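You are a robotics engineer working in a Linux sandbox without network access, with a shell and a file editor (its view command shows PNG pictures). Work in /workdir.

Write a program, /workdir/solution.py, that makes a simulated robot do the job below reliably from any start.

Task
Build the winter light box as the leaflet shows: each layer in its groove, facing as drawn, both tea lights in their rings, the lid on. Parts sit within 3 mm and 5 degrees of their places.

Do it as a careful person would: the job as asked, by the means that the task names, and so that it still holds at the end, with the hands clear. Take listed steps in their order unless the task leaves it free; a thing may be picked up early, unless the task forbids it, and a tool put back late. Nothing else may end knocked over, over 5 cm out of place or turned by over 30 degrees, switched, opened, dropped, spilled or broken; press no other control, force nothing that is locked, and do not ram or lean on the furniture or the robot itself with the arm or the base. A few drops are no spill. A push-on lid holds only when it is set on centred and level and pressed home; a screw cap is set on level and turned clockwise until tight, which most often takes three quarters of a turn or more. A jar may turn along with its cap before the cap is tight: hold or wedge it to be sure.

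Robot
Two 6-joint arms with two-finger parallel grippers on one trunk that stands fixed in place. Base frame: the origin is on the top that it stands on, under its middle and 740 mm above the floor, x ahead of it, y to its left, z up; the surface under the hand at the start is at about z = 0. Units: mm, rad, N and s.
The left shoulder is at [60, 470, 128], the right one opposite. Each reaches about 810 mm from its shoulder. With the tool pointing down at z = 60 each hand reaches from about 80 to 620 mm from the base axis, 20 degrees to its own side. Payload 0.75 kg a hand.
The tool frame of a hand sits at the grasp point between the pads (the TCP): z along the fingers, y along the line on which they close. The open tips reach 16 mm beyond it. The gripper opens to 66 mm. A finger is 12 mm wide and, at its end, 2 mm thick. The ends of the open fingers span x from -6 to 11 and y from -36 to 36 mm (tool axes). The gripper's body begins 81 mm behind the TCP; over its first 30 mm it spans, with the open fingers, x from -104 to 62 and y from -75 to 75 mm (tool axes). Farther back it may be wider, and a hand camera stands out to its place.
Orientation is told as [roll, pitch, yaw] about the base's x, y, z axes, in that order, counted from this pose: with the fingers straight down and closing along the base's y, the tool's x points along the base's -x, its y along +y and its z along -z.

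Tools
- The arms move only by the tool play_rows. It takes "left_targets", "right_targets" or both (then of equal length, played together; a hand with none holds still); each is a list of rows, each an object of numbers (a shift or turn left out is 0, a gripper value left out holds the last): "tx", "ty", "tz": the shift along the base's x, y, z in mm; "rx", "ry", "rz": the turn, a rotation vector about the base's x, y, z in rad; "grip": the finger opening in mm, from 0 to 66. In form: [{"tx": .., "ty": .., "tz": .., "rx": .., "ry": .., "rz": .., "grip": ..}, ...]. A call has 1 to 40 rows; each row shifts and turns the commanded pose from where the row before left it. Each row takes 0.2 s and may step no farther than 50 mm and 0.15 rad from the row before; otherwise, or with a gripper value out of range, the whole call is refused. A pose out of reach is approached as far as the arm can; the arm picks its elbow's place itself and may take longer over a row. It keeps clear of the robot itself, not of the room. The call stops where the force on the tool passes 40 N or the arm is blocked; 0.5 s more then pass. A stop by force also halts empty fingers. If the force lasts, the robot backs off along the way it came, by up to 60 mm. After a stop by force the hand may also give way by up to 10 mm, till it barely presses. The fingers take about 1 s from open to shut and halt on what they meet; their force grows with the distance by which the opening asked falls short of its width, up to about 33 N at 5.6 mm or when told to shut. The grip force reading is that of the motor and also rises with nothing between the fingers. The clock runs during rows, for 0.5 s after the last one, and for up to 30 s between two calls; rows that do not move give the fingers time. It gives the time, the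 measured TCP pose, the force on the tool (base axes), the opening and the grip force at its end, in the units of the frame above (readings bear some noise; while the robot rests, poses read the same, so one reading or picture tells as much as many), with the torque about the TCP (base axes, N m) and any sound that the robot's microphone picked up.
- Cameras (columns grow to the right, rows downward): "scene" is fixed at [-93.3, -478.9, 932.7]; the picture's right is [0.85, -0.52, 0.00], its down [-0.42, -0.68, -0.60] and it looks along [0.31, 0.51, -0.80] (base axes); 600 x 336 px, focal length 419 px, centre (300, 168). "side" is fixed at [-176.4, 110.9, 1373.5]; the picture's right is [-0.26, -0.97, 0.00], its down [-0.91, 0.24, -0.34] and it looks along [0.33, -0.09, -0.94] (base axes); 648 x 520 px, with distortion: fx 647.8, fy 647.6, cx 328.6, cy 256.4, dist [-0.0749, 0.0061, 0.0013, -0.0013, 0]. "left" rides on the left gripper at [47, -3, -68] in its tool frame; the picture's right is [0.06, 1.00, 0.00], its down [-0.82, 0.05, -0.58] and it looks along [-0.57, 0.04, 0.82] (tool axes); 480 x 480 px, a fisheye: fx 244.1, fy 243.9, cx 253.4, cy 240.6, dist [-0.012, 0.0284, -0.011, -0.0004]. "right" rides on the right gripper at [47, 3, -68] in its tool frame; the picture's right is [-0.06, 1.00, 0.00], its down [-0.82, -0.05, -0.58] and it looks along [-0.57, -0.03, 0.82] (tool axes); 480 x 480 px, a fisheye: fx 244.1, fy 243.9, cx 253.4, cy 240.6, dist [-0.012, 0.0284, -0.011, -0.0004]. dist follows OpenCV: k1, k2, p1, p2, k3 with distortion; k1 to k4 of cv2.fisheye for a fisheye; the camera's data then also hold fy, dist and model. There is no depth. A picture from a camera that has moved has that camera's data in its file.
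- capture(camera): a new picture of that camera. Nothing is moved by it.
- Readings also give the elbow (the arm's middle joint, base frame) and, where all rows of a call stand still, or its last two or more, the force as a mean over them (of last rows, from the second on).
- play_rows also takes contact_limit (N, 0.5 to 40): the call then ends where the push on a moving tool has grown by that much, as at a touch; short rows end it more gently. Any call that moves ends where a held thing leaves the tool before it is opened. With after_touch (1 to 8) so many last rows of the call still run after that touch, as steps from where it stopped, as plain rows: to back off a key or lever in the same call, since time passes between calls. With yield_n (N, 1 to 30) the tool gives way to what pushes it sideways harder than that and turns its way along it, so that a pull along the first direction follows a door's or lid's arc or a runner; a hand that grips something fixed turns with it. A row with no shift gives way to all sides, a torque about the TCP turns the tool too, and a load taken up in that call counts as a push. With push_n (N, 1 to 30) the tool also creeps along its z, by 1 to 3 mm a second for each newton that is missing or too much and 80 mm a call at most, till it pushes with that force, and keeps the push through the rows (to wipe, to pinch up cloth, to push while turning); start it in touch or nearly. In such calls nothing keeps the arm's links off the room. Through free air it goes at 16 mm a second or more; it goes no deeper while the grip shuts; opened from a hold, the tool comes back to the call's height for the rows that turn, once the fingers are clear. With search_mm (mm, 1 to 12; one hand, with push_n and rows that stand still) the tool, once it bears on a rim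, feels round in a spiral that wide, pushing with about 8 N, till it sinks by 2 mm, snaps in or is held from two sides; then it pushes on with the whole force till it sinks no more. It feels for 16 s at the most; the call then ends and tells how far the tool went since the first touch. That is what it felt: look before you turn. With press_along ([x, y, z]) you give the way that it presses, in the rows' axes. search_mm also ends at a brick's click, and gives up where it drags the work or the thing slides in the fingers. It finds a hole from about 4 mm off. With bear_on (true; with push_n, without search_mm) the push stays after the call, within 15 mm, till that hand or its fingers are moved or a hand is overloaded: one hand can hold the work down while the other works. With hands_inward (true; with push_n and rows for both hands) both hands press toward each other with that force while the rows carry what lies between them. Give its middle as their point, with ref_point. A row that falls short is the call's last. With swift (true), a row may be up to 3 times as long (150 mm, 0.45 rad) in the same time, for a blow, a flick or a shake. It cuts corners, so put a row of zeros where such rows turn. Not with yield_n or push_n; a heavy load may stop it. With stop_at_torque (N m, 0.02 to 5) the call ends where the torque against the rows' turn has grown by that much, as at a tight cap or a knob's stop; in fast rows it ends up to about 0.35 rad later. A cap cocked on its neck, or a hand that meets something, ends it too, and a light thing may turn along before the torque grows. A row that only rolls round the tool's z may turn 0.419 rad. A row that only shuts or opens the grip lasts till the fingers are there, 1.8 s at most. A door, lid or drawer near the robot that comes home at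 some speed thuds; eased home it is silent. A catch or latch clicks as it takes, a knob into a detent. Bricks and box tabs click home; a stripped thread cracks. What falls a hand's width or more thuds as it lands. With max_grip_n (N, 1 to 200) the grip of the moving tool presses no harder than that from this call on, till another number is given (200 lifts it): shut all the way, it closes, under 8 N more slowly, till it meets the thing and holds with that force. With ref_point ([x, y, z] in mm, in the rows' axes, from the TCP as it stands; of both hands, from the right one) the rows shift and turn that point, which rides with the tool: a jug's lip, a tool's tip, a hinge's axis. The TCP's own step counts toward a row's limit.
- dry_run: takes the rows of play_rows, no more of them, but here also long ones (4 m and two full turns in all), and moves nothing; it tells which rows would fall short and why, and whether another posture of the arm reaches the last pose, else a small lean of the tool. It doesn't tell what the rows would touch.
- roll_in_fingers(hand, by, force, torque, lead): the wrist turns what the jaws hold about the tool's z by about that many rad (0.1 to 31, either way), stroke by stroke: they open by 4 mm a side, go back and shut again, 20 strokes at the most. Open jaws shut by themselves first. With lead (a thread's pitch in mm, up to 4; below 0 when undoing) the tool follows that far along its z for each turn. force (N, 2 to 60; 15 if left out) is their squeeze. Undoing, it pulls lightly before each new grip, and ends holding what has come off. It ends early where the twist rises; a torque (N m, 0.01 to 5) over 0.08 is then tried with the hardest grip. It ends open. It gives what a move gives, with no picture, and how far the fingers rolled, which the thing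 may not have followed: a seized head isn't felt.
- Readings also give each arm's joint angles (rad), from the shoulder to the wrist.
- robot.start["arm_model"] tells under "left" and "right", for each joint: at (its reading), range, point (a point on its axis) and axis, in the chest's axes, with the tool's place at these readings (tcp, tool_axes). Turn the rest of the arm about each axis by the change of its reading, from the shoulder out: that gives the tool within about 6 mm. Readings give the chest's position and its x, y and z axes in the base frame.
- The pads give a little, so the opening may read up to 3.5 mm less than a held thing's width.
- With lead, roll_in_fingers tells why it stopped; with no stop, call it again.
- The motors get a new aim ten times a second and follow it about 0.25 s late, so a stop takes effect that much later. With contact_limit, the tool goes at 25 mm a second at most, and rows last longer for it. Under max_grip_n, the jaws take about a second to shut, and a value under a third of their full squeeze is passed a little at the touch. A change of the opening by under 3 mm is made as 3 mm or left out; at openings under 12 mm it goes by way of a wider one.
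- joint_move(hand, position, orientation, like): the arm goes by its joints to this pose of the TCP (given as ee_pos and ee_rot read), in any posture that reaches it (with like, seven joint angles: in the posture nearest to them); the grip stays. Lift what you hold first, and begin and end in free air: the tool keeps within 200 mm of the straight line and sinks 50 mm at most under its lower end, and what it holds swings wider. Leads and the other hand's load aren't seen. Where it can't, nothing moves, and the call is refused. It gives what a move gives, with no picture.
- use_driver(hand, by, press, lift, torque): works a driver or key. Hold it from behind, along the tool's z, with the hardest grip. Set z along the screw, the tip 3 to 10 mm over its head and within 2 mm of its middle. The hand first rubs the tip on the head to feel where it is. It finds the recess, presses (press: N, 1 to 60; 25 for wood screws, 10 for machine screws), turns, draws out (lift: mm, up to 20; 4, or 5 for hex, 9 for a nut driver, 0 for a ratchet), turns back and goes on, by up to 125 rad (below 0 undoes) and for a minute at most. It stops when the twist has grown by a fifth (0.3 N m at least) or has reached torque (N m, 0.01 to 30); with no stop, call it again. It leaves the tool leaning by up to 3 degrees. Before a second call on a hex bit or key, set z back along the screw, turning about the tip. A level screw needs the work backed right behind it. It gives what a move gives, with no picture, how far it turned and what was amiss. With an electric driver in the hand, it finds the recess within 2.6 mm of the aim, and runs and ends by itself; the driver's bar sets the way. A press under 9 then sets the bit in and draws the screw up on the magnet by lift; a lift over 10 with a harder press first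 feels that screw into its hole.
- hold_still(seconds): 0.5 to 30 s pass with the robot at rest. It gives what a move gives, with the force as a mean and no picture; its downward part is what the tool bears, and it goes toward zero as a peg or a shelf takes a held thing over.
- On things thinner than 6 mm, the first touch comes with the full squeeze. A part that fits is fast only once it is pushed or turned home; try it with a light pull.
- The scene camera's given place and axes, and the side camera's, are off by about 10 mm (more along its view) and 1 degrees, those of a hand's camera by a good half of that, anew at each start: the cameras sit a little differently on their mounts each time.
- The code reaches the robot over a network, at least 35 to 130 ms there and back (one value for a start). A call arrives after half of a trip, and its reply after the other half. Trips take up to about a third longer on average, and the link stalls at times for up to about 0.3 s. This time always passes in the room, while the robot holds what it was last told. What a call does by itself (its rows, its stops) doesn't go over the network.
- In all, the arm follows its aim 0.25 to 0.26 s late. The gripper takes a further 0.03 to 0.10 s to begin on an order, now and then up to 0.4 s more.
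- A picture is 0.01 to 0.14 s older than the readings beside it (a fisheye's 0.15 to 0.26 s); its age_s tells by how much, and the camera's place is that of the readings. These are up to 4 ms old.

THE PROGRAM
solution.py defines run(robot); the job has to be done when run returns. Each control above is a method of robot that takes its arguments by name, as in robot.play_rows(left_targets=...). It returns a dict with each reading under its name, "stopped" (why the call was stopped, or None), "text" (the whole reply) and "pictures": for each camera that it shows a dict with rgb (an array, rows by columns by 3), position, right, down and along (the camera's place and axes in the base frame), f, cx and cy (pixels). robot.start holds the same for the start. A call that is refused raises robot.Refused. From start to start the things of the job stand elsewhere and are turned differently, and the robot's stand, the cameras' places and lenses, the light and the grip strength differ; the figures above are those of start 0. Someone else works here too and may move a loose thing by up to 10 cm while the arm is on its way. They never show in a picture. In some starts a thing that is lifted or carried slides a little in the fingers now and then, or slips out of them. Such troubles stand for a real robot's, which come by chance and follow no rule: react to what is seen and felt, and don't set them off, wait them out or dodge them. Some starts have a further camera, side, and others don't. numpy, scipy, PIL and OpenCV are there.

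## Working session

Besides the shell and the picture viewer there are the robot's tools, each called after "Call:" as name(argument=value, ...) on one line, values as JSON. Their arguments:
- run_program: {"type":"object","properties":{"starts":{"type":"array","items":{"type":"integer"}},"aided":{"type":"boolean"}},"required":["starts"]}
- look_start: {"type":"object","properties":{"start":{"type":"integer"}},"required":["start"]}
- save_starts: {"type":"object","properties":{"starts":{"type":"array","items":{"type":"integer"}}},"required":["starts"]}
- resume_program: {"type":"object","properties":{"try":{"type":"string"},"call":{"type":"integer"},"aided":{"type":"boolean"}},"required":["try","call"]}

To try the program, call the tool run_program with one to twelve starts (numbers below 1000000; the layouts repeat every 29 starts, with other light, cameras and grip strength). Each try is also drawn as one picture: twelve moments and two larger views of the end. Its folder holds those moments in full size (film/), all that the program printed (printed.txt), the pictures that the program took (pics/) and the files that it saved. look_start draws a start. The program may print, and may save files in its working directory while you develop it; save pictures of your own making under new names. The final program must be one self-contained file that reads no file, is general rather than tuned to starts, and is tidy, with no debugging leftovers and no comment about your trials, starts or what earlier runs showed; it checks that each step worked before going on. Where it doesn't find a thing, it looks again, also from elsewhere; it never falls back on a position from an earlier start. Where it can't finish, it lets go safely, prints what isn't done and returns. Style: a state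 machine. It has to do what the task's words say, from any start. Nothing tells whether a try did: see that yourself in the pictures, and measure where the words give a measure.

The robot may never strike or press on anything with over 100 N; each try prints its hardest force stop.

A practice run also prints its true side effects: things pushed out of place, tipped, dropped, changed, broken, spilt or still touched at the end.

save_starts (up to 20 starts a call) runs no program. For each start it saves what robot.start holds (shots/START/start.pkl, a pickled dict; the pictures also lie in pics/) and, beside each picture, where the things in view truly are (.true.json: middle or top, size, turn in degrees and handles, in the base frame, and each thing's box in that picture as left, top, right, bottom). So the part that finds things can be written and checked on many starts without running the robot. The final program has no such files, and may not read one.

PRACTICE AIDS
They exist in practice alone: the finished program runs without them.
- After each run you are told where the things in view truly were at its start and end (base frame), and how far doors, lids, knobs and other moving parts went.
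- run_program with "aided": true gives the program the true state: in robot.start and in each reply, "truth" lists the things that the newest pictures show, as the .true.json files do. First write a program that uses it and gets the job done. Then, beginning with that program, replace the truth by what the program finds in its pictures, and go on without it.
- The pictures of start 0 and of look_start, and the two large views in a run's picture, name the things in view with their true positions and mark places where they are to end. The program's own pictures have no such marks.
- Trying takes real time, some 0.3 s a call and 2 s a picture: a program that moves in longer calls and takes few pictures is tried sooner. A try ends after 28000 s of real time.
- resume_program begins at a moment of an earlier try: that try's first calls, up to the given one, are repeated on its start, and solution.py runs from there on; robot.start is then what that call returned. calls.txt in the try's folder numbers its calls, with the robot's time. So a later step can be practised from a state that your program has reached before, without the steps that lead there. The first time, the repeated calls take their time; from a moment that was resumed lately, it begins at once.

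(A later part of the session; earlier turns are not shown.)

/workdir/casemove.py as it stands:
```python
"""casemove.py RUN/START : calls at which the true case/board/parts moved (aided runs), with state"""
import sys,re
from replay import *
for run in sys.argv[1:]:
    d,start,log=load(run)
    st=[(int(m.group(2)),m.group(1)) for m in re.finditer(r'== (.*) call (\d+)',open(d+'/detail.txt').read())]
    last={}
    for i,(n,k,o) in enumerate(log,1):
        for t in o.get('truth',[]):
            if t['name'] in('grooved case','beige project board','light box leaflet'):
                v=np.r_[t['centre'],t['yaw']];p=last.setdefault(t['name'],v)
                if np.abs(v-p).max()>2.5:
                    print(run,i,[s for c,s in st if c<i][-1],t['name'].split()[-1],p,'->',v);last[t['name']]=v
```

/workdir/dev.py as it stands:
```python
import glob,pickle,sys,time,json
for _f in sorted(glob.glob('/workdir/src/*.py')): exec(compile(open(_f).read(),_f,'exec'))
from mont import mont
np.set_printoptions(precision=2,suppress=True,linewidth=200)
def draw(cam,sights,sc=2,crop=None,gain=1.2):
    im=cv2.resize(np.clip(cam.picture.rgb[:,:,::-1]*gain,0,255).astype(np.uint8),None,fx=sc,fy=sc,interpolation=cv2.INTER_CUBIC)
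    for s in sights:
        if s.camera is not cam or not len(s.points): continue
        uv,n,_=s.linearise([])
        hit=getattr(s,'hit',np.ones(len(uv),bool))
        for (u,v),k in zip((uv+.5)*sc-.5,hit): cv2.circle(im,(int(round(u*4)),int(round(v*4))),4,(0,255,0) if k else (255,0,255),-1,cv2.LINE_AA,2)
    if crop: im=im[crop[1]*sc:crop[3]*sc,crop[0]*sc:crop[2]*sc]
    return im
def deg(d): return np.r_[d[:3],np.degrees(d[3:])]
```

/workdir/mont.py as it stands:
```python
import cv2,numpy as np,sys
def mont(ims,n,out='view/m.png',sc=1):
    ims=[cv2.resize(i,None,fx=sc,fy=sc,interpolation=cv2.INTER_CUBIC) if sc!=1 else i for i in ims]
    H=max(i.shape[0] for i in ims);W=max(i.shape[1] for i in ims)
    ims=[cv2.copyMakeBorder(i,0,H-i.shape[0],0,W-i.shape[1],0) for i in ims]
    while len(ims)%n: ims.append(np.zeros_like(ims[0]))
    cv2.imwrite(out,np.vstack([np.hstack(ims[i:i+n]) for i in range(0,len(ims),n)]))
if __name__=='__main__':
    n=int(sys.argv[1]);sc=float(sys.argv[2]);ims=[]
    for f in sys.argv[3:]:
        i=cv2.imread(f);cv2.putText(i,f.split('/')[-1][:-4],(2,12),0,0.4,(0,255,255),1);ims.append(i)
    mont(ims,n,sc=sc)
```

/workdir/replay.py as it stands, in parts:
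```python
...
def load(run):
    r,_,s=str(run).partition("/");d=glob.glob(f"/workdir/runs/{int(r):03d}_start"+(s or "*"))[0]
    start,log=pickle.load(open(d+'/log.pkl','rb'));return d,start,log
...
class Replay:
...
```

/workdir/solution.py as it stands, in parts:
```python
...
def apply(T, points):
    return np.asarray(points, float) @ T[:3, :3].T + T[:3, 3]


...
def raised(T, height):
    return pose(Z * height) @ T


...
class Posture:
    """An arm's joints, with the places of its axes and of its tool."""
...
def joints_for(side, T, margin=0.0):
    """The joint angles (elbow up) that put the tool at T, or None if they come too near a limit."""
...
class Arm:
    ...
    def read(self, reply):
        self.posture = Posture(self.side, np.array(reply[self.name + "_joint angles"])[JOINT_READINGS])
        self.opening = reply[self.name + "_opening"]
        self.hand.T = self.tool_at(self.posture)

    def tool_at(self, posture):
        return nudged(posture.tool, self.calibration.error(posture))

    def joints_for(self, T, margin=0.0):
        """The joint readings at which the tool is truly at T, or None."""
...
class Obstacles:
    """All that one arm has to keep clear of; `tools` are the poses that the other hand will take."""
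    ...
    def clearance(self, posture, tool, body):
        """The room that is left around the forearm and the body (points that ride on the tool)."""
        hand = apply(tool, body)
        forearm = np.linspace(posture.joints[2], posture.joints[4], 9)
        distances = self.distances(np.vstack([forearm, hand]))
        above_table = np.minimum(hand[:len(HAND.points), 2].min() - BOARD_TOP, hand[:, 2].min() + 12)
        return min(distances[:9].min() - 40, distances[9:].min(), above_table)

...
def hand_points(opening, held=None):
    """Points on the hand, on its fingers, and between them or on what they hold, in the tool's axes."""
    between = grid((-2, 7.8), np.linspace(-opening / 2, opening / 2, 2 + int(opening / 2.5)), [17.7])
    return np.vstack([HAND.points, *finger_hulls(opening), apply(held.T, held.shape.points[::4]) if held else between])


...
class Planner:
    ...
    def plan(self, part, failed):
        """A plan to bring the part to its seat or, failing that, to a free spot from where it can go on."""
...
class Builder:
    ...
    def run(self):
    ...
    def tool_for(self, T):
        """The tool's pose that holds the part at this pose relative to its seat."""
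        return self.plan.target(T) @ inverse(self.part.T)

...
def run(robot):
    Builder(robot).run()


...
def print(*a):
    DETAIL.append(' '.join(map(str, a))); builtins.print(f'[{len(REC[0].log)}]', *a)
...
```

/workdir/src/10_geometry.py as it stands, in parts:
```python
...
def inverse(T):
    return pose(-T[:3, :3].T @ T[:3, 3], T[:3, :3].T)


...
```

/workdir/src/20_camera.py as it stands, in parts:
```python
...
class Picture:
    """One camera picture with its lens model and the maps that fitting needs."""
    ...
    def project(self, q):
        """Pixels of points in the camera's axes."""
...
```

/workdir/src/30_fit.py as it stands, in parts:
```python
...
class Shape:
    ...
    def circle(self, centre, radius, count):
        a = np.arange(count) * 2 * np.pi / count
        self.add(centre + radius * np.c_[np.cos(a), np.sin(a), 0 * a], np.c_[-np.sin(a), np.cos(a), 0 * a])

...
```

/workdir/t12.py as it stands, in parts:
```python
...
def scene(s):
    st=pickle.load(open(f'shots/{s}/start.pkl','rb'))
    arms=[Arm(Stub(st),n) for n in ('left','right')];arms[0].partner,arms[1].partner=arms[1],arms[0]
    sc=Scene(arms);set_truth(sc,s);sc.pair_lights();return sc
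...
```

Call:
run_program(starts=[3,4,7,11,13,21,2,1,6,9,25,28], aided=true)

```text
start 3: the program ran to its end; ended at 889 s after 525 calls; force stops 0; side effects: none; picture: runs/013_start3/film.png
truly, at the start (base frame, mm): red oval layer middle [278.0, -220.0, 52.0], turned -90.0 degrees; white snowman layer middle [178.0, 180.0, 52.0], turned -90.0 degrees; brown cottage layer middle [328.0, 180.0, 52.0], turned -90.0 degrees; green fir layer middle [228.0, -220.0, 52.0], turned -90.0 degrees; teal hill layer middle [228.0, 180.0, 52.0], turned -90.0 degrees; purple mountain layer middle [328.0, -220.0, 52.0], turned -90.0 degrees; blue sky layer middle [278.0, 180.0, 52.0], turned -90.0 degrees; battery tea light middle [209.0, 289.0, 25.0], turned -42.0 degrees; battery tea light middle [70.0, 103.0, 25.0], turned 125.0 degrees; red case lid middle [84.0, -179.0, 24.0], turned 159.0 degrees; grooved case middle [175.0, -20.0, 57.0], turned -90.0 degrees; beige project board middle [218.0, -20.0, 11.0], turned -90.0 degrees; light box leaflet middle [486.0, -20.0, 133.0], turned -90.0 degrees
truly, at the end (base frame, mm): red oval layer middle [99.0, -31.0, 60.0], turned -88.0 degrees; white snowman layer middle [112.0, -32.0, 60.0], turned -88.0 degrees; brown cottage layer middle [126.0, -30.0, 60.0], turned -88.0 degrees; green fir layer middle [138.0, -30.0, 60.0], turned -88.0 degrees; teal hill layer middle [151.0, -30.0, 60.0], turned -88.0 degrees; purple mountain layer middle [164.0, -28.0, 60.0], turned -88.0 degrees; blue sky layer middle [177.0, -28.0, 60.0], turned -88.0 degrees; battery tea light middle [223.0, 8.0, 33.0], turned -24.0 degrees; battery tea light middle [225.0, -61.0, 33.0], turned 128.0 degrees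; red case lid middle [138.0, -31.0, 115.0], turned 92.0 degrees; grooved case middle [170.0, -29.0, 57.0], turned -88.0 degrees; beige project board middle [218.0, -20.0, 11.0], turned -90.0 degrees; light box leaflet middle [486.0, -20.0, 133.0], turned -90.0 degrees
[48] Setback in INSERT: the left tea light has snagged
[65] Setback in APPROACH: no clear route for the left arm
[66] Setback in APPROACH: no clear route for the left arm
[99] Setback in INSERT: the right tea light has snagged
[334] Setback in INSERT: the brown layer has snagged
[525] The light box is built.
[525] cpu 184 t 888

start 4: the program ran to its end; ended at 881 s after 542 calls; force stops 0; side effects: none; picture: runs/013_start4/film.png
truly, at the start (base frame, mm): red oval layer middle [278.0, -170.0, 52.0], turned -90.0 degrees; white snowman layer middle [178.0, 230.0, 52.0], turned -90.0 degrees; brown cottage layer middle [328.0, 230.0, 52.0], turned -90.0 degrees; green fir layer middle [228.0, -170.0, 52.0], turned -90.0 degrees; teal hill layer middle [228.0, 230.0, 52.0], turned -90.0 degrees; purple mountain layer middle [328.0, -170.0, 52.0], turned -90.0 degrees; blue sky layer middle [278.0, 230.0, 52.0], turned -90.0 degrees; battery tea light middle [177.0, 334.0, 25.0], turned 58.0 degrees; battery tea light middle [106.0, 332.0, 25.0], turned 5.0 degrees; red case lid middle [107.0, -230.0, 24.0], turned 14.0 degrees; grooved case middle [175.0, 30.0, 57.0], turned -90.0 degrees; light box leaflet middle [486.0, 30.0, 133.0], turned -90.0 degrees; beige project board middle [218.0, 30.0, 11.0], turned -90.0 degrees
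truly, at the end (base frame, mm): red oval layer middle [98.0, 29.0, 60.0], turned -95.0 degrees; white snowman layer middle [111.0, 27.0, 60.0], turned -95.0 degrees; brown cottage layer middle [124.0, 27.0, 60.0], turned -95.0 degrees; green fir layer middle [137.0, 26.0, 60.0], turned -95.0 degrees; teal hill layer middle [150.0, 24.0, 60.0], turned -95.0 degrees; purple mountain layer middle [162.0, 24.0, 60.0], turned -95.0 degrees; blue sky layer middle [176.0, 23.0, 60.0], turned -95.0 degrees; battery tea light middle [226.0, 52.0, 33.0], turned 55.0 degrees; battery tea light middle [219.0, -15.0, 33.0], turned -63.0 degrees; red case lid middle [136.0, 25.0, 115.0], turned -95.0 degrees; grooved case middle [169.0, 23.0, 57.0], turned -95.0 degrees; beige project board middle [218.0, 30.0, 11.0], turned -90.0 degrees; light box leaflet middle [486.0, 30.0, 133.0], turned -90.0 degrees
[81] Setback in CHECK: the right tea light does not sit right
[140] Setback in ALIGN: the right tea light does not line up
[396] Setback in CARRY: the white layer is not over its seat
[511] Setback in INSERT: the lid has snagged
[542] The light box is built.
[542] cpu 185 t 880

start 7: the program ran to its end; ended at 802 s after 502 calls; force stops 0; side effects: none; picture: runs/013_start7/film.png
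truly, at the start (base frame, mm): red oval layer middle [378.0, -120.0, 52.0], turned -90.0 degrees; white snowman layer middle [278.0, 280.0, 52.0], turned -90.0 degrees; brown cottage layer middle [428.0, 280.0, 52.0], turned -90.0 degrees; green fir layer middle [328.0, -120.0, 52.0], turned -90.0 degrees; teal hill layer middle [328.0, 280.0, 52.0], turned -90.0 degrees; purple mountain layer middle [428.0, -120.0, 52.0], turned -90.0 degrees; blue sky layer middle [378.0, 280.0, 52.0], turned -90.0 degrees; battery tea light middle [221.0, 416.0, 23.0], turned -149.0 degrees; battery tea light middle [194.0, 248.0, 25.0], turned -80.0 degrees; red case lid middle [195.0, -88.0, 24.0], turned -103.0 degrees; grooved case middle [275.0, 80.0, 57.0], turned -90.0 degrees; beige project board middle [318.0, 80.0, 11.0], turned -90.0 degrees
truly, at the end (base frame, mm): red oval layer middle [204.0, 58.0, 60.0], turned -91.0 degrees; white snowman layer middle [217.0, 59.0, 60.0], turned -91.0 degrees; brown cottage layer middle [229.0, 58.0, 60.0], turned -91.0 degrees; green fir layer middle [243.0, 59.0, 60.0], turned -91.0 degrees; teal hill layer middle [255.0, 58.0, 60.0], turned -91.0 degrees; purple mountain layer middle [269.0, 58.0, 60.0], turned -91.0 degrees; blue sky layer middle [282.0, 58.0, 60.0], turned -91.0 degrees; battery tea light middle [329.0, 92.0, 33.0], turned 123.0 degrees; battery tea light middle [328.0, 24.0, 33.0], turned -65.0 degrees; red case lid middle [243.0, 58.0, 115.0], turned -91.0 degrees; grooved case middle [275.0, 58.0, 57.0], turned -91.0 degrees; beige project board middle [318.0, 80.0, 11.0], turned -90.0 degrees
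[116] Setback in INSERT: the blue layer has snagged
[502] The light box is built.
[502] cpu 172 t 802

start 11: the program ran to its end; ended at 905 s after 554 calls; force stops 0; side effects: none; picture: runs/013_start11/film.png
truly, at the start (base frame, mm): red oval layer middle [378.0, -320.0, 52.0], turned -90.0 degrees; white snowman layer middle [278.0, 80.0, 52.0], turned -90.0 degrees; brown cottage layer middle [428.0, 80.0, 52.0], turned -90.0 degrees; green fir layer middle [328.0, -320.0, 52.0], turned -90.0 degrees; teal hill layer middle [328.0, 80.0, 52.0], turned -90.0 degrees; purple mountain layer middle [428.0, -320.0, 52.0], turned -90.0 degrees; blue sky layer middle [378.0, 80.0, 52.0], turned -90.0 degrees; battery tea light middle [322.0, 192.0, 25.0], turned 44.0 degrees; battery tea light middle [232.0, 183.0, 25.0], turned -43.0 degrees; red case lid middle [192.0, -297.0, 24.0], turned 95.0 degrees; grooved case middle [275.0, -120.0, 57.0], turned -90.0 degrees; beige project board middle [318.0, -120.0, 11.0], turned -90.0 degrees; light box leaflet middle [582.0, -110.0, 133.0], turned -90.0 degrees
truly, at the end (base frame, mm): red oval layer middle [198.0, -125.0, 60.0], turned -90.0 degrees; white snowman layer middle [212.0, -125.0, 60.0], turned -90.0 degrees; brown cottage layer middle [224.0, -125.0, 60.0], turned -90.0 degrees; green fir layer middle [237.0, -125.0, 60.0], turned -90.0 degrees; teal hill layer middle [250.0, -125.0, 60.0], turned -90.0 degrees; purple mountain layer middle [263.0, -125.0, 60.0], turned -90.0 degrees; blue sky layer middle [277.0, -126.0, 60.0], turned -90.0 degrees; battery tea light middle [322.0, -91.0, 33.0], turned 14.0 degrees; battery tea light middle [323.0, -159.0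, 33.0], turned 3.0 degrees; red case lid middle [237.0, -126.0, 115.0], turned 90.0 degrees; grooved case middle [269.0, -125.0, 57.0], turned -90.0 degrees; beige project board middle [318.0, -120.0, 11.0], turned -90.0 degrees; light box leaflet middle [582.0, -110.0, 133.0], turned -90.0 degrees
[514] Setback in INSERT: the lid has snagged
[554] The light box is built.
[554] cpu 192 t 904

start 13: the program ran to its end; ended at 796 s after 488 calls; force stops 0; side effects: none; picture: runs/013_start13/film.png
truly, at the start (base frame, mm): red oval layer middle [378.0, -270.0, 52.0], turned -90.0 degrees; white snowman layer middle [278.0, 130.0, 52.0], turned -90.0 degrees; brown cottage layer middle [428.0, 130.0, 52.0], turned -90.0 degrees; green fir layer middle [328.0, -270.0, 52.0], turned -90.0 degrees; teal hill layer middle [328.0, 130.0, 52.0], turned -90.0 degrees; purple mountain layer middle [428.0, -270.0, 52.0], turned -90.0 degrees; blue sky layer middle [378.0, 130.0, 52.0], turned -90.0 degrees; battery tea light middle [190.0, 188.0, 25.0], turned -79.0 degrees; battery tea light middle [228.0, -191.0, 25.0], turned -108.0 degrees; red case lid middle [215.0, -342.0, 24.0], turned -140.0 degrees; grooved case middle [275.0, -70.0, 57.0], turned -90.0 degrees; beige project board middle [318.0, -70.0, 11.0], turned -90.0 degrees; light box leaflet middle [586.0, -70.0, 133.0], turned -90.0 degrees
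truly, at the end (base frame, mm): red oval layer middle [203.0, -72.0, 60.0], turned -89.0 degrees; white snowman layer middle [217.0, -72.0, 60.0], turned -89.0 degrees; brown cottage layer middle [229.0, -72.0, 60.0], turned -89.0 degrees; green fir layer middle [242.0, -72.0, 60.0], turned -89.0 degrees; teal hill layer middle [255.0, -71.0, 60.0], turned -89.0 degrees; purple mountain layer middle [268.0, -71.0, 60.0], turned -89.0 degrees; blue sky layer middle [281.0, -71.0, 60.0], turned -89.0 degrees; battery tea light middle [327.0, -35.0, 33.0], turned -139.0 degrees; battery tea light middle [329.0, -104.0, 33.0], turned -123.0 degrees; red case lid middle [243.0, -71.0, 115.0], turned -89.0 degrees; grooved case middle [274.0, -71.0, 57.0], turned -89.0 degrees; beige project board middle [318.0, -70.0, 11.0], turned -90.0 degrees
[488] The light box is built.
[488] cpu 171 t 796

start 21: the program ran to its end; ended at 773 s after 469 calls; force stops 0; side effects: none; picture: runs/013_start21/film.png
truly, at the start (base frame, mm): red oval layer middle [428.0, -120.0, 52.0], turned -90.0 degrees; white snowman layer middle [328.0, 280.0, 52.0], turned -90.0 degrees; brown cottage layer middle [478.0, 280.0, 52.0], turned -90.0 degrees; green fir layer middle [378.0, -120.0, 52.0], turned -90.0 degrees; teal hill layer middle [378.0, 280.0, 52.0], turned -90.0 degrees; purple mountain layer middle [478.0, -120.0, 52.0], turned -90.0 degrees; blue sky layer middle [428.0, 280.0, 52.0], turned -90.0 degrees; battery tea light middle [209.0, 355.0, 23.0], turned 145.0 degrees; battery tea light middle [209.0, 266.0, 23.0], turned -100.0 degrees; red case lid middle [241.0, -120.0, 24.0], turned 18.0 degrees; grooved case middle [325.0,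 80.0, 57.0], turned -90.0 degrees; beige project board middle [368.0, 80.0, 11.0], turned -90.0 degrees
truly, at the end (base frame, mm): red oval layer middle [253.0, 84.0, 60.0], turned -90.0 degrees; white snowman layer middle [266.0, 85.0, 60.0], turned -90.0 degrees; brown cottage layer middle [279.0, 85.0, 60.0], turned -90.0 degrees; green fir layer middle [292.0, 84.0, 60.0], turned -90.0 degrees; teal hill layer middle [305.0, 84.0, 60.0], turned -90.0 degrees; purple mountain layer middle [318.0, 84.0, 60.0], turned -90.0 degrees; blue sky layer middle [330.0, 83.0, 60.0], turned -90.0 degrees; battery tea light middle [378.0, 118.0, 33.0], turned -169.0 degrees; battery tea light middle [377.0, 50.0, 33.0], turned -41.0 degrees; red case lid middle [292.0, 85.0, 115.0], turned 90.0 degrees; grooved case middle [323.0, 84.0, 57.0], turned -90.0 degrees; beige project board middle [368.0, 80.0, 11.0], turned -90.0 degrees
[390] Setback in CARRY: the red layer is not over its seat
[469] The light box is built.
[469] cpu 172 t 773

start 2: the program ran to its end; ended at 731 s after 450 calls; force stops 0; side effects: none; picture: runs/013_start2/film.png
truly, at the start (base frame, mm): red oval layer middle [328.0, -220.0, 52.0], turned -90.0 degrees; white snowman layer middle [228.0, 180.0, 52.0], turned -90.0 degrees; brown cottage layer middle [378.0, 180.0, 52.0], turned -90.0 degrees; green fir layer middle [278.0, -220.0, 52.0], turned -90.0 degrees; teal hill layer middle [278.0, 180.0, 52.0], turned -90.0 degrees; purple mountain layer middle [378.0, -220.0, 52.0], turned -90.0 degrees; blue sky layer middle [328.0, 180.0, 52.0], turned -90.0 degrees; battery tea light middle [180.0, 185.0, 25.0], turned -164.0 degrees; battery tea light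 middle [185.0, 112.0, 25.0], turned 159.0 degrees; red case lid middle [174.0, -253.0, 24.0], turned 150.0 degrees; grooved case middle [225.0, -20.0, 57.0], turned -90.0 degrees; beige project board middle [268.0, -20.0, 11.0], turned -90.0 degrees; light box leaflet middle [536.0, -20.0, 133.0], turned -90.0 degrees
truly, at the end (base frame, mm): red oval layer middle [151.0, -24.0, 60.0], turned -89.0 degrees; white snowman layer middle [165.0, -24.0, 60.0], turned -89.0 degrees; brown cottage layer middle [178.0, -24.0, 60.0], turned -89.0 degrees; green fir layer middle [190.0, -23.0, 60.0], turned -89.0 degrees; teal hill layer middle [203.0, -24.0, 60.0], turned -89.0 degrees; purple mountain layer middle [216.0, -24.0, 60.0], turned -89.0 degrees; blue sky layer middle [229.0, -24.0, 60.0], turned -89.0 degrees; battery tea light middle [276.0, 12.0, 33.0], turned 123.0 degrees; battery tea light middle [276.0, -57.0, 33.0], turned 101.0 degrees; red case lid middle [189.0, -24.0, 115.0], turned 91.0 degrees; grooved case middle [222.0, -23.0, 57.0], turned -89.0 degrees; beige project board middle [268.0, -20.0, 11.0], turned -90.0 degrees
[450] The light box is built.
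[450] cpu 162 t 730

start 1: the program ran to its end; ended at 786 s after 505 calls; force stops 0; side effects: none; picture: runs/013_start1/film.png
truly, at the start (base frame, mm): red oval layer middle [328.0, -170.0, 52.0], turned -90.0 degrees; white snowman layer middle [228.0, 230.0, 52.0], turned -90.0 degrees; brown cottage layer middle [378.0, 230.0, 52.0], turned -90.0 degrees; green fir layer middle [278.0, -170.0, 52.0], turned -90.0 degrees; teal hill layer middle [278.0, 230.0, 52.0], turned -90.0 degrees; purple mountain layer middle [378.0, -170.0, 52.0], turned -90.0 degrees; blue sky layer middle [328.0, 230.0, 52.0], turned -90.0 degrees; battery tea light middle [105.0, 315.0, 22.0], turned 81.0 degrees; battery tea light middle [139.0, 160.0, 25.0], turned 89.0 degrees; red case lid middle [142.0, -163.0, 24.0], turned -81.0 degrees; grooved case middle [225.0, 30.0, 57.0], turned -90.0 degrees; beige project board middle [268.0, 30.0, 11.0], turned -90.0 degrees
truly, at the end (base frame, mm): red oval layer middle [149.0, 22.0, 60.0], turned -88.0 degrees; white snowman layer middle [162.0, 23.0, 60.0], turned -88.0 degrees; brown cottage layer middle [175.0, 23.0, 60.0], turned -88.0 degrees; green fir layer middle [187.0, 24.0, 60.0], turned -88.0 degrees; teal hill layer middle [201.0, 24.0, 60.0], turned -88.0 degrees; purple mountain layer middle [213.0, 24.0, 60.0], turned -88.0 degrees; blue sky layer middle [227.0, 25.0, 60.0], turned -88.0 degrees; battery tea light middle [273.0, 60.0, 33.0], turned 80.0 degrees; battery tea light middle [276.0, -8.0, 33.0], turned 165.0 degrees; red case lid middle [188.0, 23.0, 115.0], turned -88.0 degrees; grooved case middle [220.0, 25.0, 57.0], turned -88.0 degrees; beige project board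 middle [268.0, 30.0, 11.0], turned -90.0 degrees; light box leaflet middle [536.0, 30.0, 133.0], turned -90.0 degrees
[505] The light box is built.
[505] cpu 173 t 785

start 6: the program ran to its end; ended at 887 s after 540 calls; force stops 0; side effects: none; picture: runs/013_start6/film.png
truly, at the start (base frame, mm): red oval layer middle [428.0, -220.0, 52.0], turned -90.0 degrees; white snowman layer middle [328.0, 180.0, 52.0], turned -90.0 degrees; brown cottage layer middle [478.0, 180.0, 52.0], turned -90.0 degrees; green fir layer middle [378.0, -220.0, 52.0], turned -90.0 degrees; teal hill layer middle [378.0, 180.0, 52.0], turned -90.0 degrees; purple mountain layer middle [478.0, -220.0, 52.0], turned -90.0 degrees; blue sky layer middle [428.0, 180.0, 52.0], turned -90.0 degrees; battery tea light middle [274.0, 281.0, 25.0], turned -179.0 degrees; battery tea light middle [207.0, -158.0, 22.0], turned -148.0 degrees; red case lid middle [229.0, -300.0, 24.0], turned -145.0 degrees; grooved case middle [325.0, -20.0, 57.0], turned -90.0 degrees; beige project board middle [368.0, -20.0, 11.0], turned -90.0 degrees; light box leaflet middle [636.0, -20.0, 133.0], turned -90.0 degrees
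truly, at the end (base frame, mm): red oval layer middle [250.0, -17.0, 60.0], turned -90.0 degrees; white snowman layer middle [263.0, -17.0, 60.0], turned -90.0 degrees; brown cottage layer middle [276.0, -17.0, 60.0], turned -90.0 degrees; green fir layer middle [289.0, -18.0, 60.0], turned -90.0 degrees; teal hill layer middle [301.0, -19.0, 60.0], turned -90.0 degrees; purple mountain layer middle [315.0, -18.0, 60.0], turned -90.0 degrees; blue sky layer middle [327.0, -18.0, 60.0], turned -90.0 degrees; battery tea light middle [375.0, 16.0, 33.0], turned 120.0 degrees; battery tea light middle [374.0, -53.0, 33.0], turned -149.0 degrees; red case lid middle [290.0, -17.0, 115.0], turned -91.0 degrees; grooved case middle [321.0, -18.0, 57.0], turned -90.0 degrees; beige project board middle [368.0, -20.0, 11.0], turned -90.0 degrees
[19] Setback in APPROACH: the left tea light is not where it was
[126] Setback in ALIGN: the right tea light does not line up
[486] Setback in APPROACH: the lid is not where it was
[492] Setback in APPROACH: the lid is not where it was
[540] The light box is built.
[540] cpu 187 t 886

start 9: the program ran to its end; ended at 118 s after 62 calls; force stops 0; side effects: none; picture: runs/013_start9/film.png
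truly, at the start (base frame, mm): red oval layer middle [328.0, -170.0, 52.0], turned -90.0 degrees; white snowman layer middle [228.0, 230.0, 52.0], turned -90.0 degrees; brown cottage layer middle [378.0, 230.0, 52.0], turned -90.0 degrees; green fir layer middle [278.0, -170.0, 52.0], turned -90.0 degrees; teal hill layer middle [278.0, 230.0, 52.0], turned -90.0 degrees; purple mountain layer middle [378.0, -170.0, 52.0], turned -90.0 degrees; blue sky layer middle [328.0, 230.0, 52.0], turned -90.0 degrees; battery tea light middle [104.0, 82.0, 22.0], turned -111.0 degrees; battery tea light middle [167.0, 353.0, 25.0], turned -19.0 degrees; red case lid middle [206.0, -268.0, 24.0], turned -89.0 degrees; grooved case middle [225.0, 30.0, 57.0], turned -90.0 degrees
truly, at the end (base frame, mm): red oval layer middle [328.0, -170.0, 52.0], turned -90.0 degrees; white snowman layer middle [228.0, 230.0, 52.0], turned -90.0 degrees; brown cottage layer middle [378.0, 230.0, 52.0], turned -90.0 degrees; green fir layer middle [278.0, -170.0, 52.0], turned -90.0 degrees; teal hill layer middle [278.0, 230.0, 52.0], turned -90.0 degrees; purple mountain layer middle [378.0, -170.0, 52.0], turned -90.0 degrees; blue sky layer middle [328.0, 230.0, 52.0], turned -90.0 degrees; battery tea light middle [104.0, 81.0, 22.0], turned -111.0 degrees; battery tea light middle [280.0, 64.0, 33.0], turned -66.0 degrees; red case lid middle [206.0, -268.0, 24.0], turned -89.0 degrees
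[56] Setback in CARRY: no clear route for the left arm
[56] Setback in CARRY: no clear route for the left arm
[56] Setback in CARRY: no clear route for the left arm
[56] Setback in CARRY: no clear route for the left arm
[56] Setback in CARRY: no clear route for the left arm
[56] Setback in CARRY: no clear route for the left arm
[56] Setback in CARRY: no clear route for the left arm
[56] Setback in CARRY: no clear route for the left arm
[56] Setback in CARRY: no clear route for the left arm
[56] Setback in CARRY: no clear route for the left arm
[56] Setback in CARRY: no clear route for the left arm
[56] Setback in CARRY: no clear route for the left arm
[56] Setback in CARRY: no clear route for the left arm
[62] Not done: right tea light, blue layer, purple layer, teal layer, green layer, brown layer, white layer, red layer, lid
[62] cpu 21 t 118

start 25: the simulator could not run this start; take another

start 28: the simulator could not run this start; take another
```

```bash
cd /workdir && ls runs | grep 013 && python casemove.py 13/3 13/4 13/7 13/11 13/13 13/21 13/2 13/1 13/6 | cut -c1-140; tail -50 runs/013_start9/detail.txt | head -24 | cut -c1-170
```

```text
013_start1
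013_start11
013_start13
013_start2
013_start21
013_start25
013_start28
013_start3
013_start4
013_start6
013_start7
013_start9
13/3 332 insert brown layer case [175. -20.  57. -90.] -> [175. -23.  57. -89.]
13/3 404 insert white layer case [175. -23.  57. -89.] -> [173. -26.  57. -88.]
13/3 511 insert lid case [173. -26.  57. -88.] -> [171. -29.  57. -88.]
13/4 94 grasp right tea light case [175.  30.  57. -90.] -> [175.  35.  57. -95.]
13/4 321 insert green layer case [175.  35.  57. -95.] -> [173.  32.  57. -95.]
13/4 428 insert white layer case [173.  32.  57. -95.] -> [171.  28.  57. -94.]
13/4 512 recover lid case [171.  28.  57. -94.] -> [169.  25.  57. -95.]
13/7 105 insert blue layer case [275.  80.  57. -90.] -> [275.  83.  57. -90.]
13/7 111 insert blue layer case [275.  83.  57. -90.] -> [275.  78.  57. -90.]
13/7 114 insert blue layer case [275.  78.  57. -90.] -> [275.  73.  57. -90.]
13/7 139 insert blue layer case [275.  73.  57. -90.] -> [275.  69.  57. -90.]
13/7 142 insert blue layer case [275.  69.  57. -90.] -> [275.  66.  57. -90.]
13/7 145 insert blue layer case [275.  66.  57. -90.] -> [275.  61.  57. -90.]
13/7 154 insert blue layer case [275.  61.  57. -90.] -> [276.  57.  57. -90.]
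13/7 344 insert brown layer case [276.  57.  57. -90.] -> [276.  54.  57. -89.]
13/7 460 carry lid case [276.  54.  57. -89.] -> [274.  57.  57. -91.]
13/11 513 insert lid case [ 275. -120.   57.  -90.] -> [ 272. -119.   57.  -90.]
13/11 515 recover lid case [ 272. -119.   57.  -90.] -> [ 271. -122.   57.  -90.]
13/11 534 insert lid case [ 271. -122.   57.  -90.] -> [ 270. -125.   57.  -90.]
13/13 285 insert green layer case [275. -70.  57. -90.] -> [275. -73.  57. -89.]
13/21 183 insert purple layer case [325.  80.  57. -90.] -> [325.  77.  57. -90.]
13/21 233 insert teal layer case [325.  77.  57. -90.] -> [322.  77.  57. -90.]
13/21 319 insert brown layer case [322.  77.  57. -90.] -> [322.  80.  57. -90.]
13/21 414 insert red layer case [322.  80.  57. -90.] -> [324.  83.  57. -90.]
13/2 201 insert teal layer case [225. -20.  57. -90.] -> [225. -17.  57. -90.]
13/2 249 insert green layer case [225. -17.  57. -90.] -> [224. -20.  57. -89.]
13/2 433 insert lid case [224. -20.  57. -89.] -> [222. -23.  57. -89.]
13/1 279 insert green layer case [225.  30.  57. -90.] -> [222.  30.  57. -89.]
13/1 485 insert lid case [222.  30.  57. -89.] -> [220.  26.  57. -89.]
13/6 265 insert teal layer case [325. -20.  57. -90.] -> [322. -18.  57. -90.]
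13/6 380 insert brown layer case [322. -18.  57. -90.] -> [321. -22.  57. -89.]
13/6 522 insert lid case [321. -22.  57. -89.] -> [321. -19.  57. -90.]
   look#42 | l 0.9,0.1 k0.97/117 c0.86/235 p0.97/94 | c 0.2 -0.0 -0.1 dp 1.1 -0.2 -0.3 -1.2 -1.1 0.0
   SITS left tea light True [  1.   -0.3  -0.2  -1.6  -0.6 -45.1]
== approach right tea light call 42 t=72.3 open [46.6, 66.0]
   look#47 | l 1.9,0.2 k0.91/55 c0.84/285 p0.97/92 | c 0.6 -0.1 -0.4 dp 0.6 0.5 1.0 -0.7 -3.2 0.0
   look#49 | l 0.6,0.3 k0.84/38 c0.78/196 p0.91/113 | c 0.6 0.2 -0.5 dp 0.4 0.5 -0.7 -0.6 -0.6 0.0
   plan left cost 11.0 seat [ 54. -34.  14.] tool z [ 0. -0. -1.] x [0.71 0.7  0.  ]
== grasp right tea light call 53 t=92.2 open [53.6, 66.0]
   look#56 | l 0.7,0.0 k0.87/53 c0.80/277 p0.80/92 | c 0.5 -0.3 -0.5 dp 0.7 0.2 -0.2 -0.1 0.8 -0.1
== carry right tea light call 56 t=95.6 open [35.9, 66.0]
Setback in CARRY: no clear route for the left arm
== recover right tea light call 56 t=95.6 open [35.9, 66.0]
== carry right tea light call 56 t=95.6 open [35.9, 66.0]
Setback in CARRY: no clear route for the left arm
== recover right tea light call 56 t=95.6 open [35.9, 66.0]
== carry right tea light call 56 t=95.6 open [35.9, 66.0]
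Setback in CARRY: no clear route for the left arm
== recover right tea light call 56 t=95.6 open [35.9, 66.0]
== carry right tea light call 56 t=95.6 open [35.9, 66.0]
Setback in CARRY: no clear route for the left arm
== recover right tea light call 56 t=95.6 open [35.9, 66.0]
== carry right tea light call 56 t=95.6 open [35.9, 66.0]
Setback in CARRY: no clear route for the left arm
== recover right tea light call 56 t=95.6 open [35.9, 66.0]
== carry right tea light call 56 t=95.6 open [35.9, 66.0]
```

View /workdir/runs/013_start9/film.png

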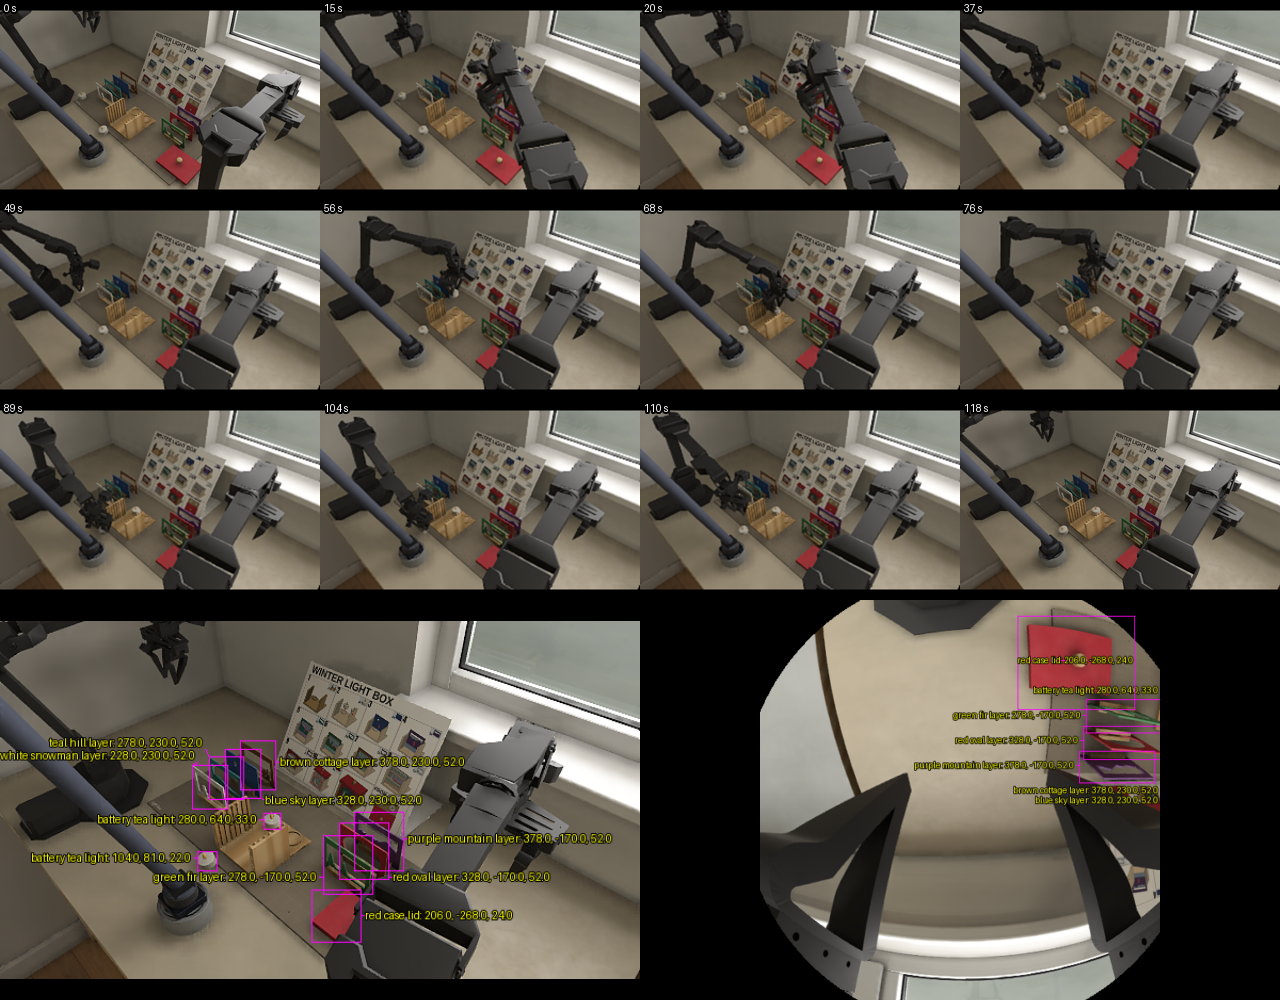

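```bash
cd /workdir && cat > state.py <<'EOF'
"""replays a run with its own code up to a call and hands back the builder (G = that code's globals)"""
from replay import *
def state_at(run,n,own=True):
    d,start,log=load(run);G={'__name__':'sol'};f=d+'/solution.py' if own else '/workdir/solution.py'
    exec(compile(open(f).read(),f,'exec'),G)
    rec=G['REC'][0]=G['Recorder'](Replay(start,log,n));G['print']=lambda *a:None
    b=G['Builder'](rec)
    try: b.run()
    except End: pass
    return b,G
EOF
cat > t13.py <<'EOF'
from state import *
b,G=state_at('13/9',56);globals().update(G)
arm=b.arms[0];print(arm.held, arm.posture.q)
sc=b.scene
tool=b.tool_for(b.plan.way.over) if arm.held else None
goal=arm.joints_for(tool);print(goal,tool[:3,3],arm.hand.T[:3,3])
ob=Obstacles(sc,arm);body=hand_points(arm.opening,arm.held)
for h in (0,50,110,180):
    def above(q,h):
        hi=joints_for(1,raised(Posture(1,q).tool,h),.08);return q-np.array([0,h/450,0,0,0,0]) if hi is None else hi
    a,c=above(arm.posture.q,h),above(goal,h)
    print(h,[round(ob.clearance(Posture(1,q),arm.tool_at(Posture(1,q)),body)) for q in np.linspace(a,c,20)])
    print('  trunk',[round(np.linalg.norm(np.maximum(np.abs(apply(arm.tool_at(Posture(1,q)),body)-(-40,0,450))-(80,45,450),0),axis=1).min()) for q in np.linspace(a,c,20)])
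EOF
python t13.py; grep -n -B8 -A8 "no clear route" runs/013_start3/detail.txt | cut -c1-170
```

```text
41-== insert left tea light call 55 t=86.5 open [35.8, 65.8]
42-   look#58 | l 0.5,0.1 k0.95/79 c0.74/133 p0.84/93 | r 0.2,0.1 k0.81/57 c0.88/261 p0.00/0 | c 0.5 -0.5 0.0 dp 0.1 -0.3 -0.2 -0.6 -0.3 0.1
43-      stage z 0.3 miss [-0.5 -0.4  0.1] OK
44-== release left tea light call 58 t=89.2 open [35.8, 65.8]
45-== check left tea light call 61 t=95.6 open [46.8, 65.8]
46-   look#63 | l 0.8,0.1 k0.96/110 c0.82/203 p0.98/102 | r 0.7,0.0 k0.72/57 c0.87/261 p0.00/0 | c 0.0 -0.2 0.1 dp -0.7 0.6 0.1 -0.6 -0.2 0.0
47-   SITS left tea light True [-0.3  0.1  0.1 -0.5 -0.2 14.9]
48-== approach right tea light call 63 t=95.6 open [46.8, 65.8]
49:Setback in APPROACH: no clear route for the left arm
50-== recover right tea light call 65 t=104.7 open [46.8, 65.8]
51-== approach right tea light call 66 t=107.4 open [46.8, 65.8]
52:Setback in APPROACH: no clear route for the left arm
53-== recover right tea light call 66 t=107.4 open [46.8, 65.8]
54-== approach right tea light call 67 t=110.8 open [46.8, 65.8]
55-   look#72 | l 0.6,0.2 k0.96/50 c1.00/70 p0.96/89 | c -0.4 -0.7 -0.0 dp -0.4 0.3 0.6 0.4 -1.5 -0.0
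56-   look#74 | l 1.2,0.1 k1.00/45 c1.00/40 p0.95/100 | c -0.1 -1.2 0.0 dp -0.3 -0.1 -0.1 1.7 1.9 0.0
57-   plan left cost 9.1 seat [ 54. -34.  14.] tool z [-0.1  -0.18 -0.98] x [-0.48 -0.85  0.21]
58-== grasp right tea light call 76 t=130.7 open [53.7, 65.8]
59-   look#79 | l 0.5,0.1 k0.92/36 c0.94/72 p0.92/86 | c -0.1 -1.6 0.0 dp -0.5 -1.5 0.1 -1.5 -0.3 0.0
60-== carry right tea light call 79 t=134.4 open [35.8, 65.8]
```

```bash
cd /workdir && sed -i 's/globals().update(G)/globals().update({k:v for k,v in G.items() if k not in ("print","__name__","run")})/' t13.py && sed -i "s/state_at('13\/9',56)/state_at('13\/9',56)/" t13.py && python t13.py
```

```text
<sol.Light object at 0x7feb818f2d50> [ 1.56  0.21  1.85 -0.22  1.09  1.93]
[ 1.59  0.21  1.86 -0.23  1.09  1.97] [93.61 84.67 74.18] [103.89  84.84  73.63]
0 [0, 0, 0, 0, 0, 0, 0, 0, 0, 0, 0, 0, 0, 0, 0, 0, 0, 0, 0, 0]
  trunk [0, 0, 0, 0, 0, 0, 0, 0, 0, 0, 0, 0, 0, 0, 0, 0, 0, 0, 0, 0]
50 [0, 0, 0, 0, 0, 0, 0, 0, 0, 0, 0, 0, 0, 0, 0, 0, 0, 0, 0, 0]
  trunk [0, 0, 0, 0, 0, 0, 0, 0, 0, 0, 0, 0, 0, 0, 0, 0, 0, 0, 0, 0]
110 [0, 0, 0, 0, 0, 0, 0, 0, 0, 0, 0, 0, 0, 0, 0, 0, 0, 0, 0, 0]
  trunk [0, 0, 0, 0, 0, 0, 0, 0, 0, 0, 0, 0, 0, 0, 0, 0, 0, 0, 0, 0]
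180 [0, 0, 0, 0, 0, 0, 0, 0, 0, 0, 0, 0, 0, 0, 0, 0, 0, 0, 0, 0]
  trunk [0, 0, 0, 0, 0, 0, 0, 0, 0, 0, 0, 0, 0, 0, 0, 0, 0, 0, 0, 0]
```

```bash
cd /workdir && cat > t14.py <<'EOF'
from state import *
ims=[]
for run,n in (('13/9',47),('13/3',72),('13/3',14),('13/4',14)):
    b,G=state_at(run,n);globals().update({k:v for k,v in G.items() if k not in ("print","__name__","run")})
    e=b.scene.eyes[0]
    im=cv2.resize(np.clip(e.picture.rgb[:,:,::-1]*1.4,0,255).astype(np.uint8),None,fx=1.5,fy=1.5,interpolation=cv2.INTER_CUBIC)
    a=np.linspace(0,2*np.pi,60)
    for (cx,r,zs,col) in ((0,45,(0,),(0,255,0)),(0,20,(60,128,200,300,400),(0,255,255))):
        for z in zs:
            P=np.c_[cx+r*np.cos(a),r*np.sin(a),z+0*a]
            uv=e.picture.project(apply(inverse(e.world),P))
            for u,v in uv: cv2.circle(im,(int(u*1.5),int(v*1.5)),1,col,-1)
    ims.append(im)
mont(ims,2,sc=1)
EOF
python t14.py
```

```text
(no output)
```

View /workdir/view/m.png

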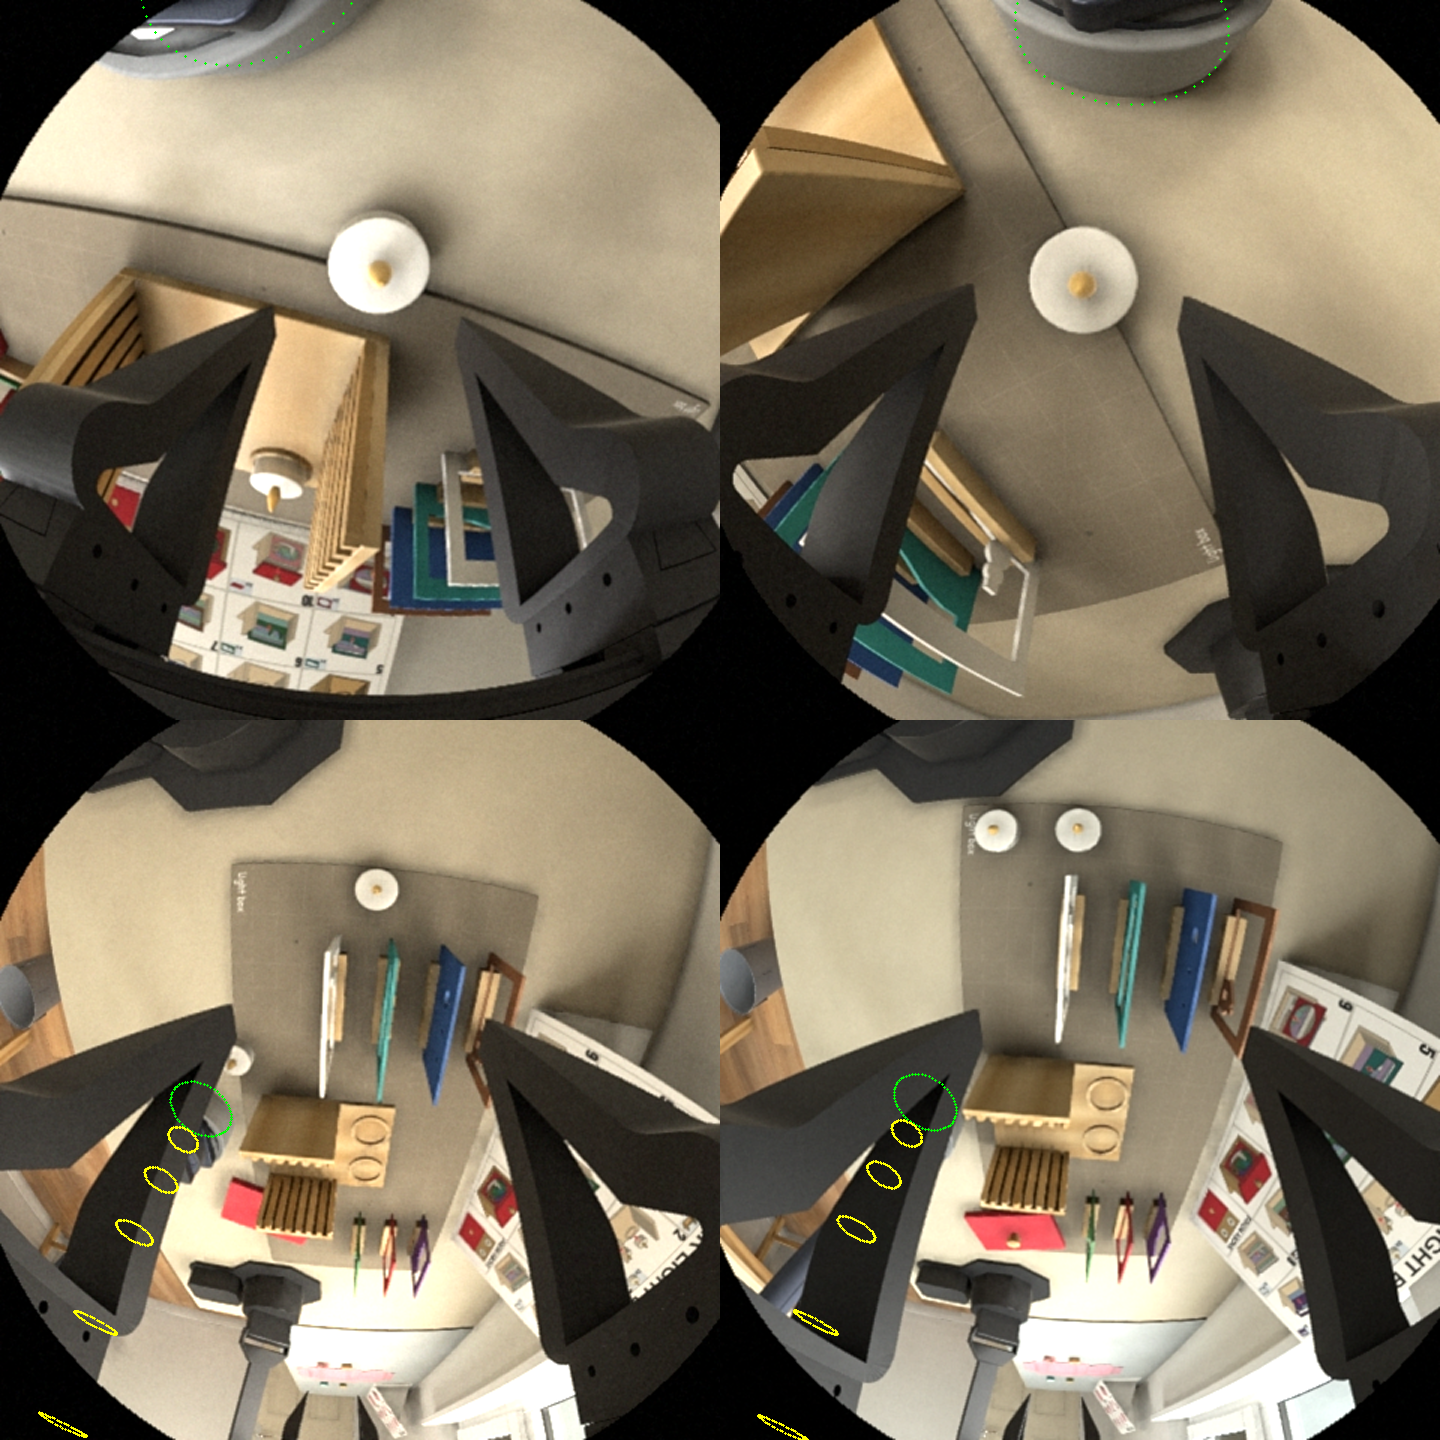

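```bash
cd /workdir && cat > t15.py <<'EOF'
from dev import *
ims=[]
for s,cam in ((0,'scene'),(0,'side'),(5,'scene'),(9,'scene'),(3,'scene'),(7,'scene')):
    st=pickle.load(open(f'shots/{s}/start.pkl','rb'))
    if cam not in st['pictures']: continue
    p=Picture(st['pictures'][cam]);k=1.2
    im=cv2.resize(np.clip(p.rgb[:,:,::-1]*1.4,0,255).astype(np.uint8),None,fx=k,fy=k,interpolation=cv2.INTER_CUBIC)
    a=np.linspace(0,2*np.pi,60)
    for (cx,r,zs,col) in ((0,45,(0,),(0,255,0)),(0,20,(60,128,200,300,400,500,600),(0,255,255))):
        for z in zs:
            P=np.c_[cx+r*np.cos(a),r*np.sin(a),z+0*a]
            uv=p.project(apply(inverse(p.stated),P))
            for u,v in uv: cv2.circle(im,(int(u*k),int(v*k)),1,col,-1)
    ims.append(im[-420:,:720] if cam=='side' else im)
mont(ims,2,sc=1)
EOF
python t15.py
```

```text
(no output)
```

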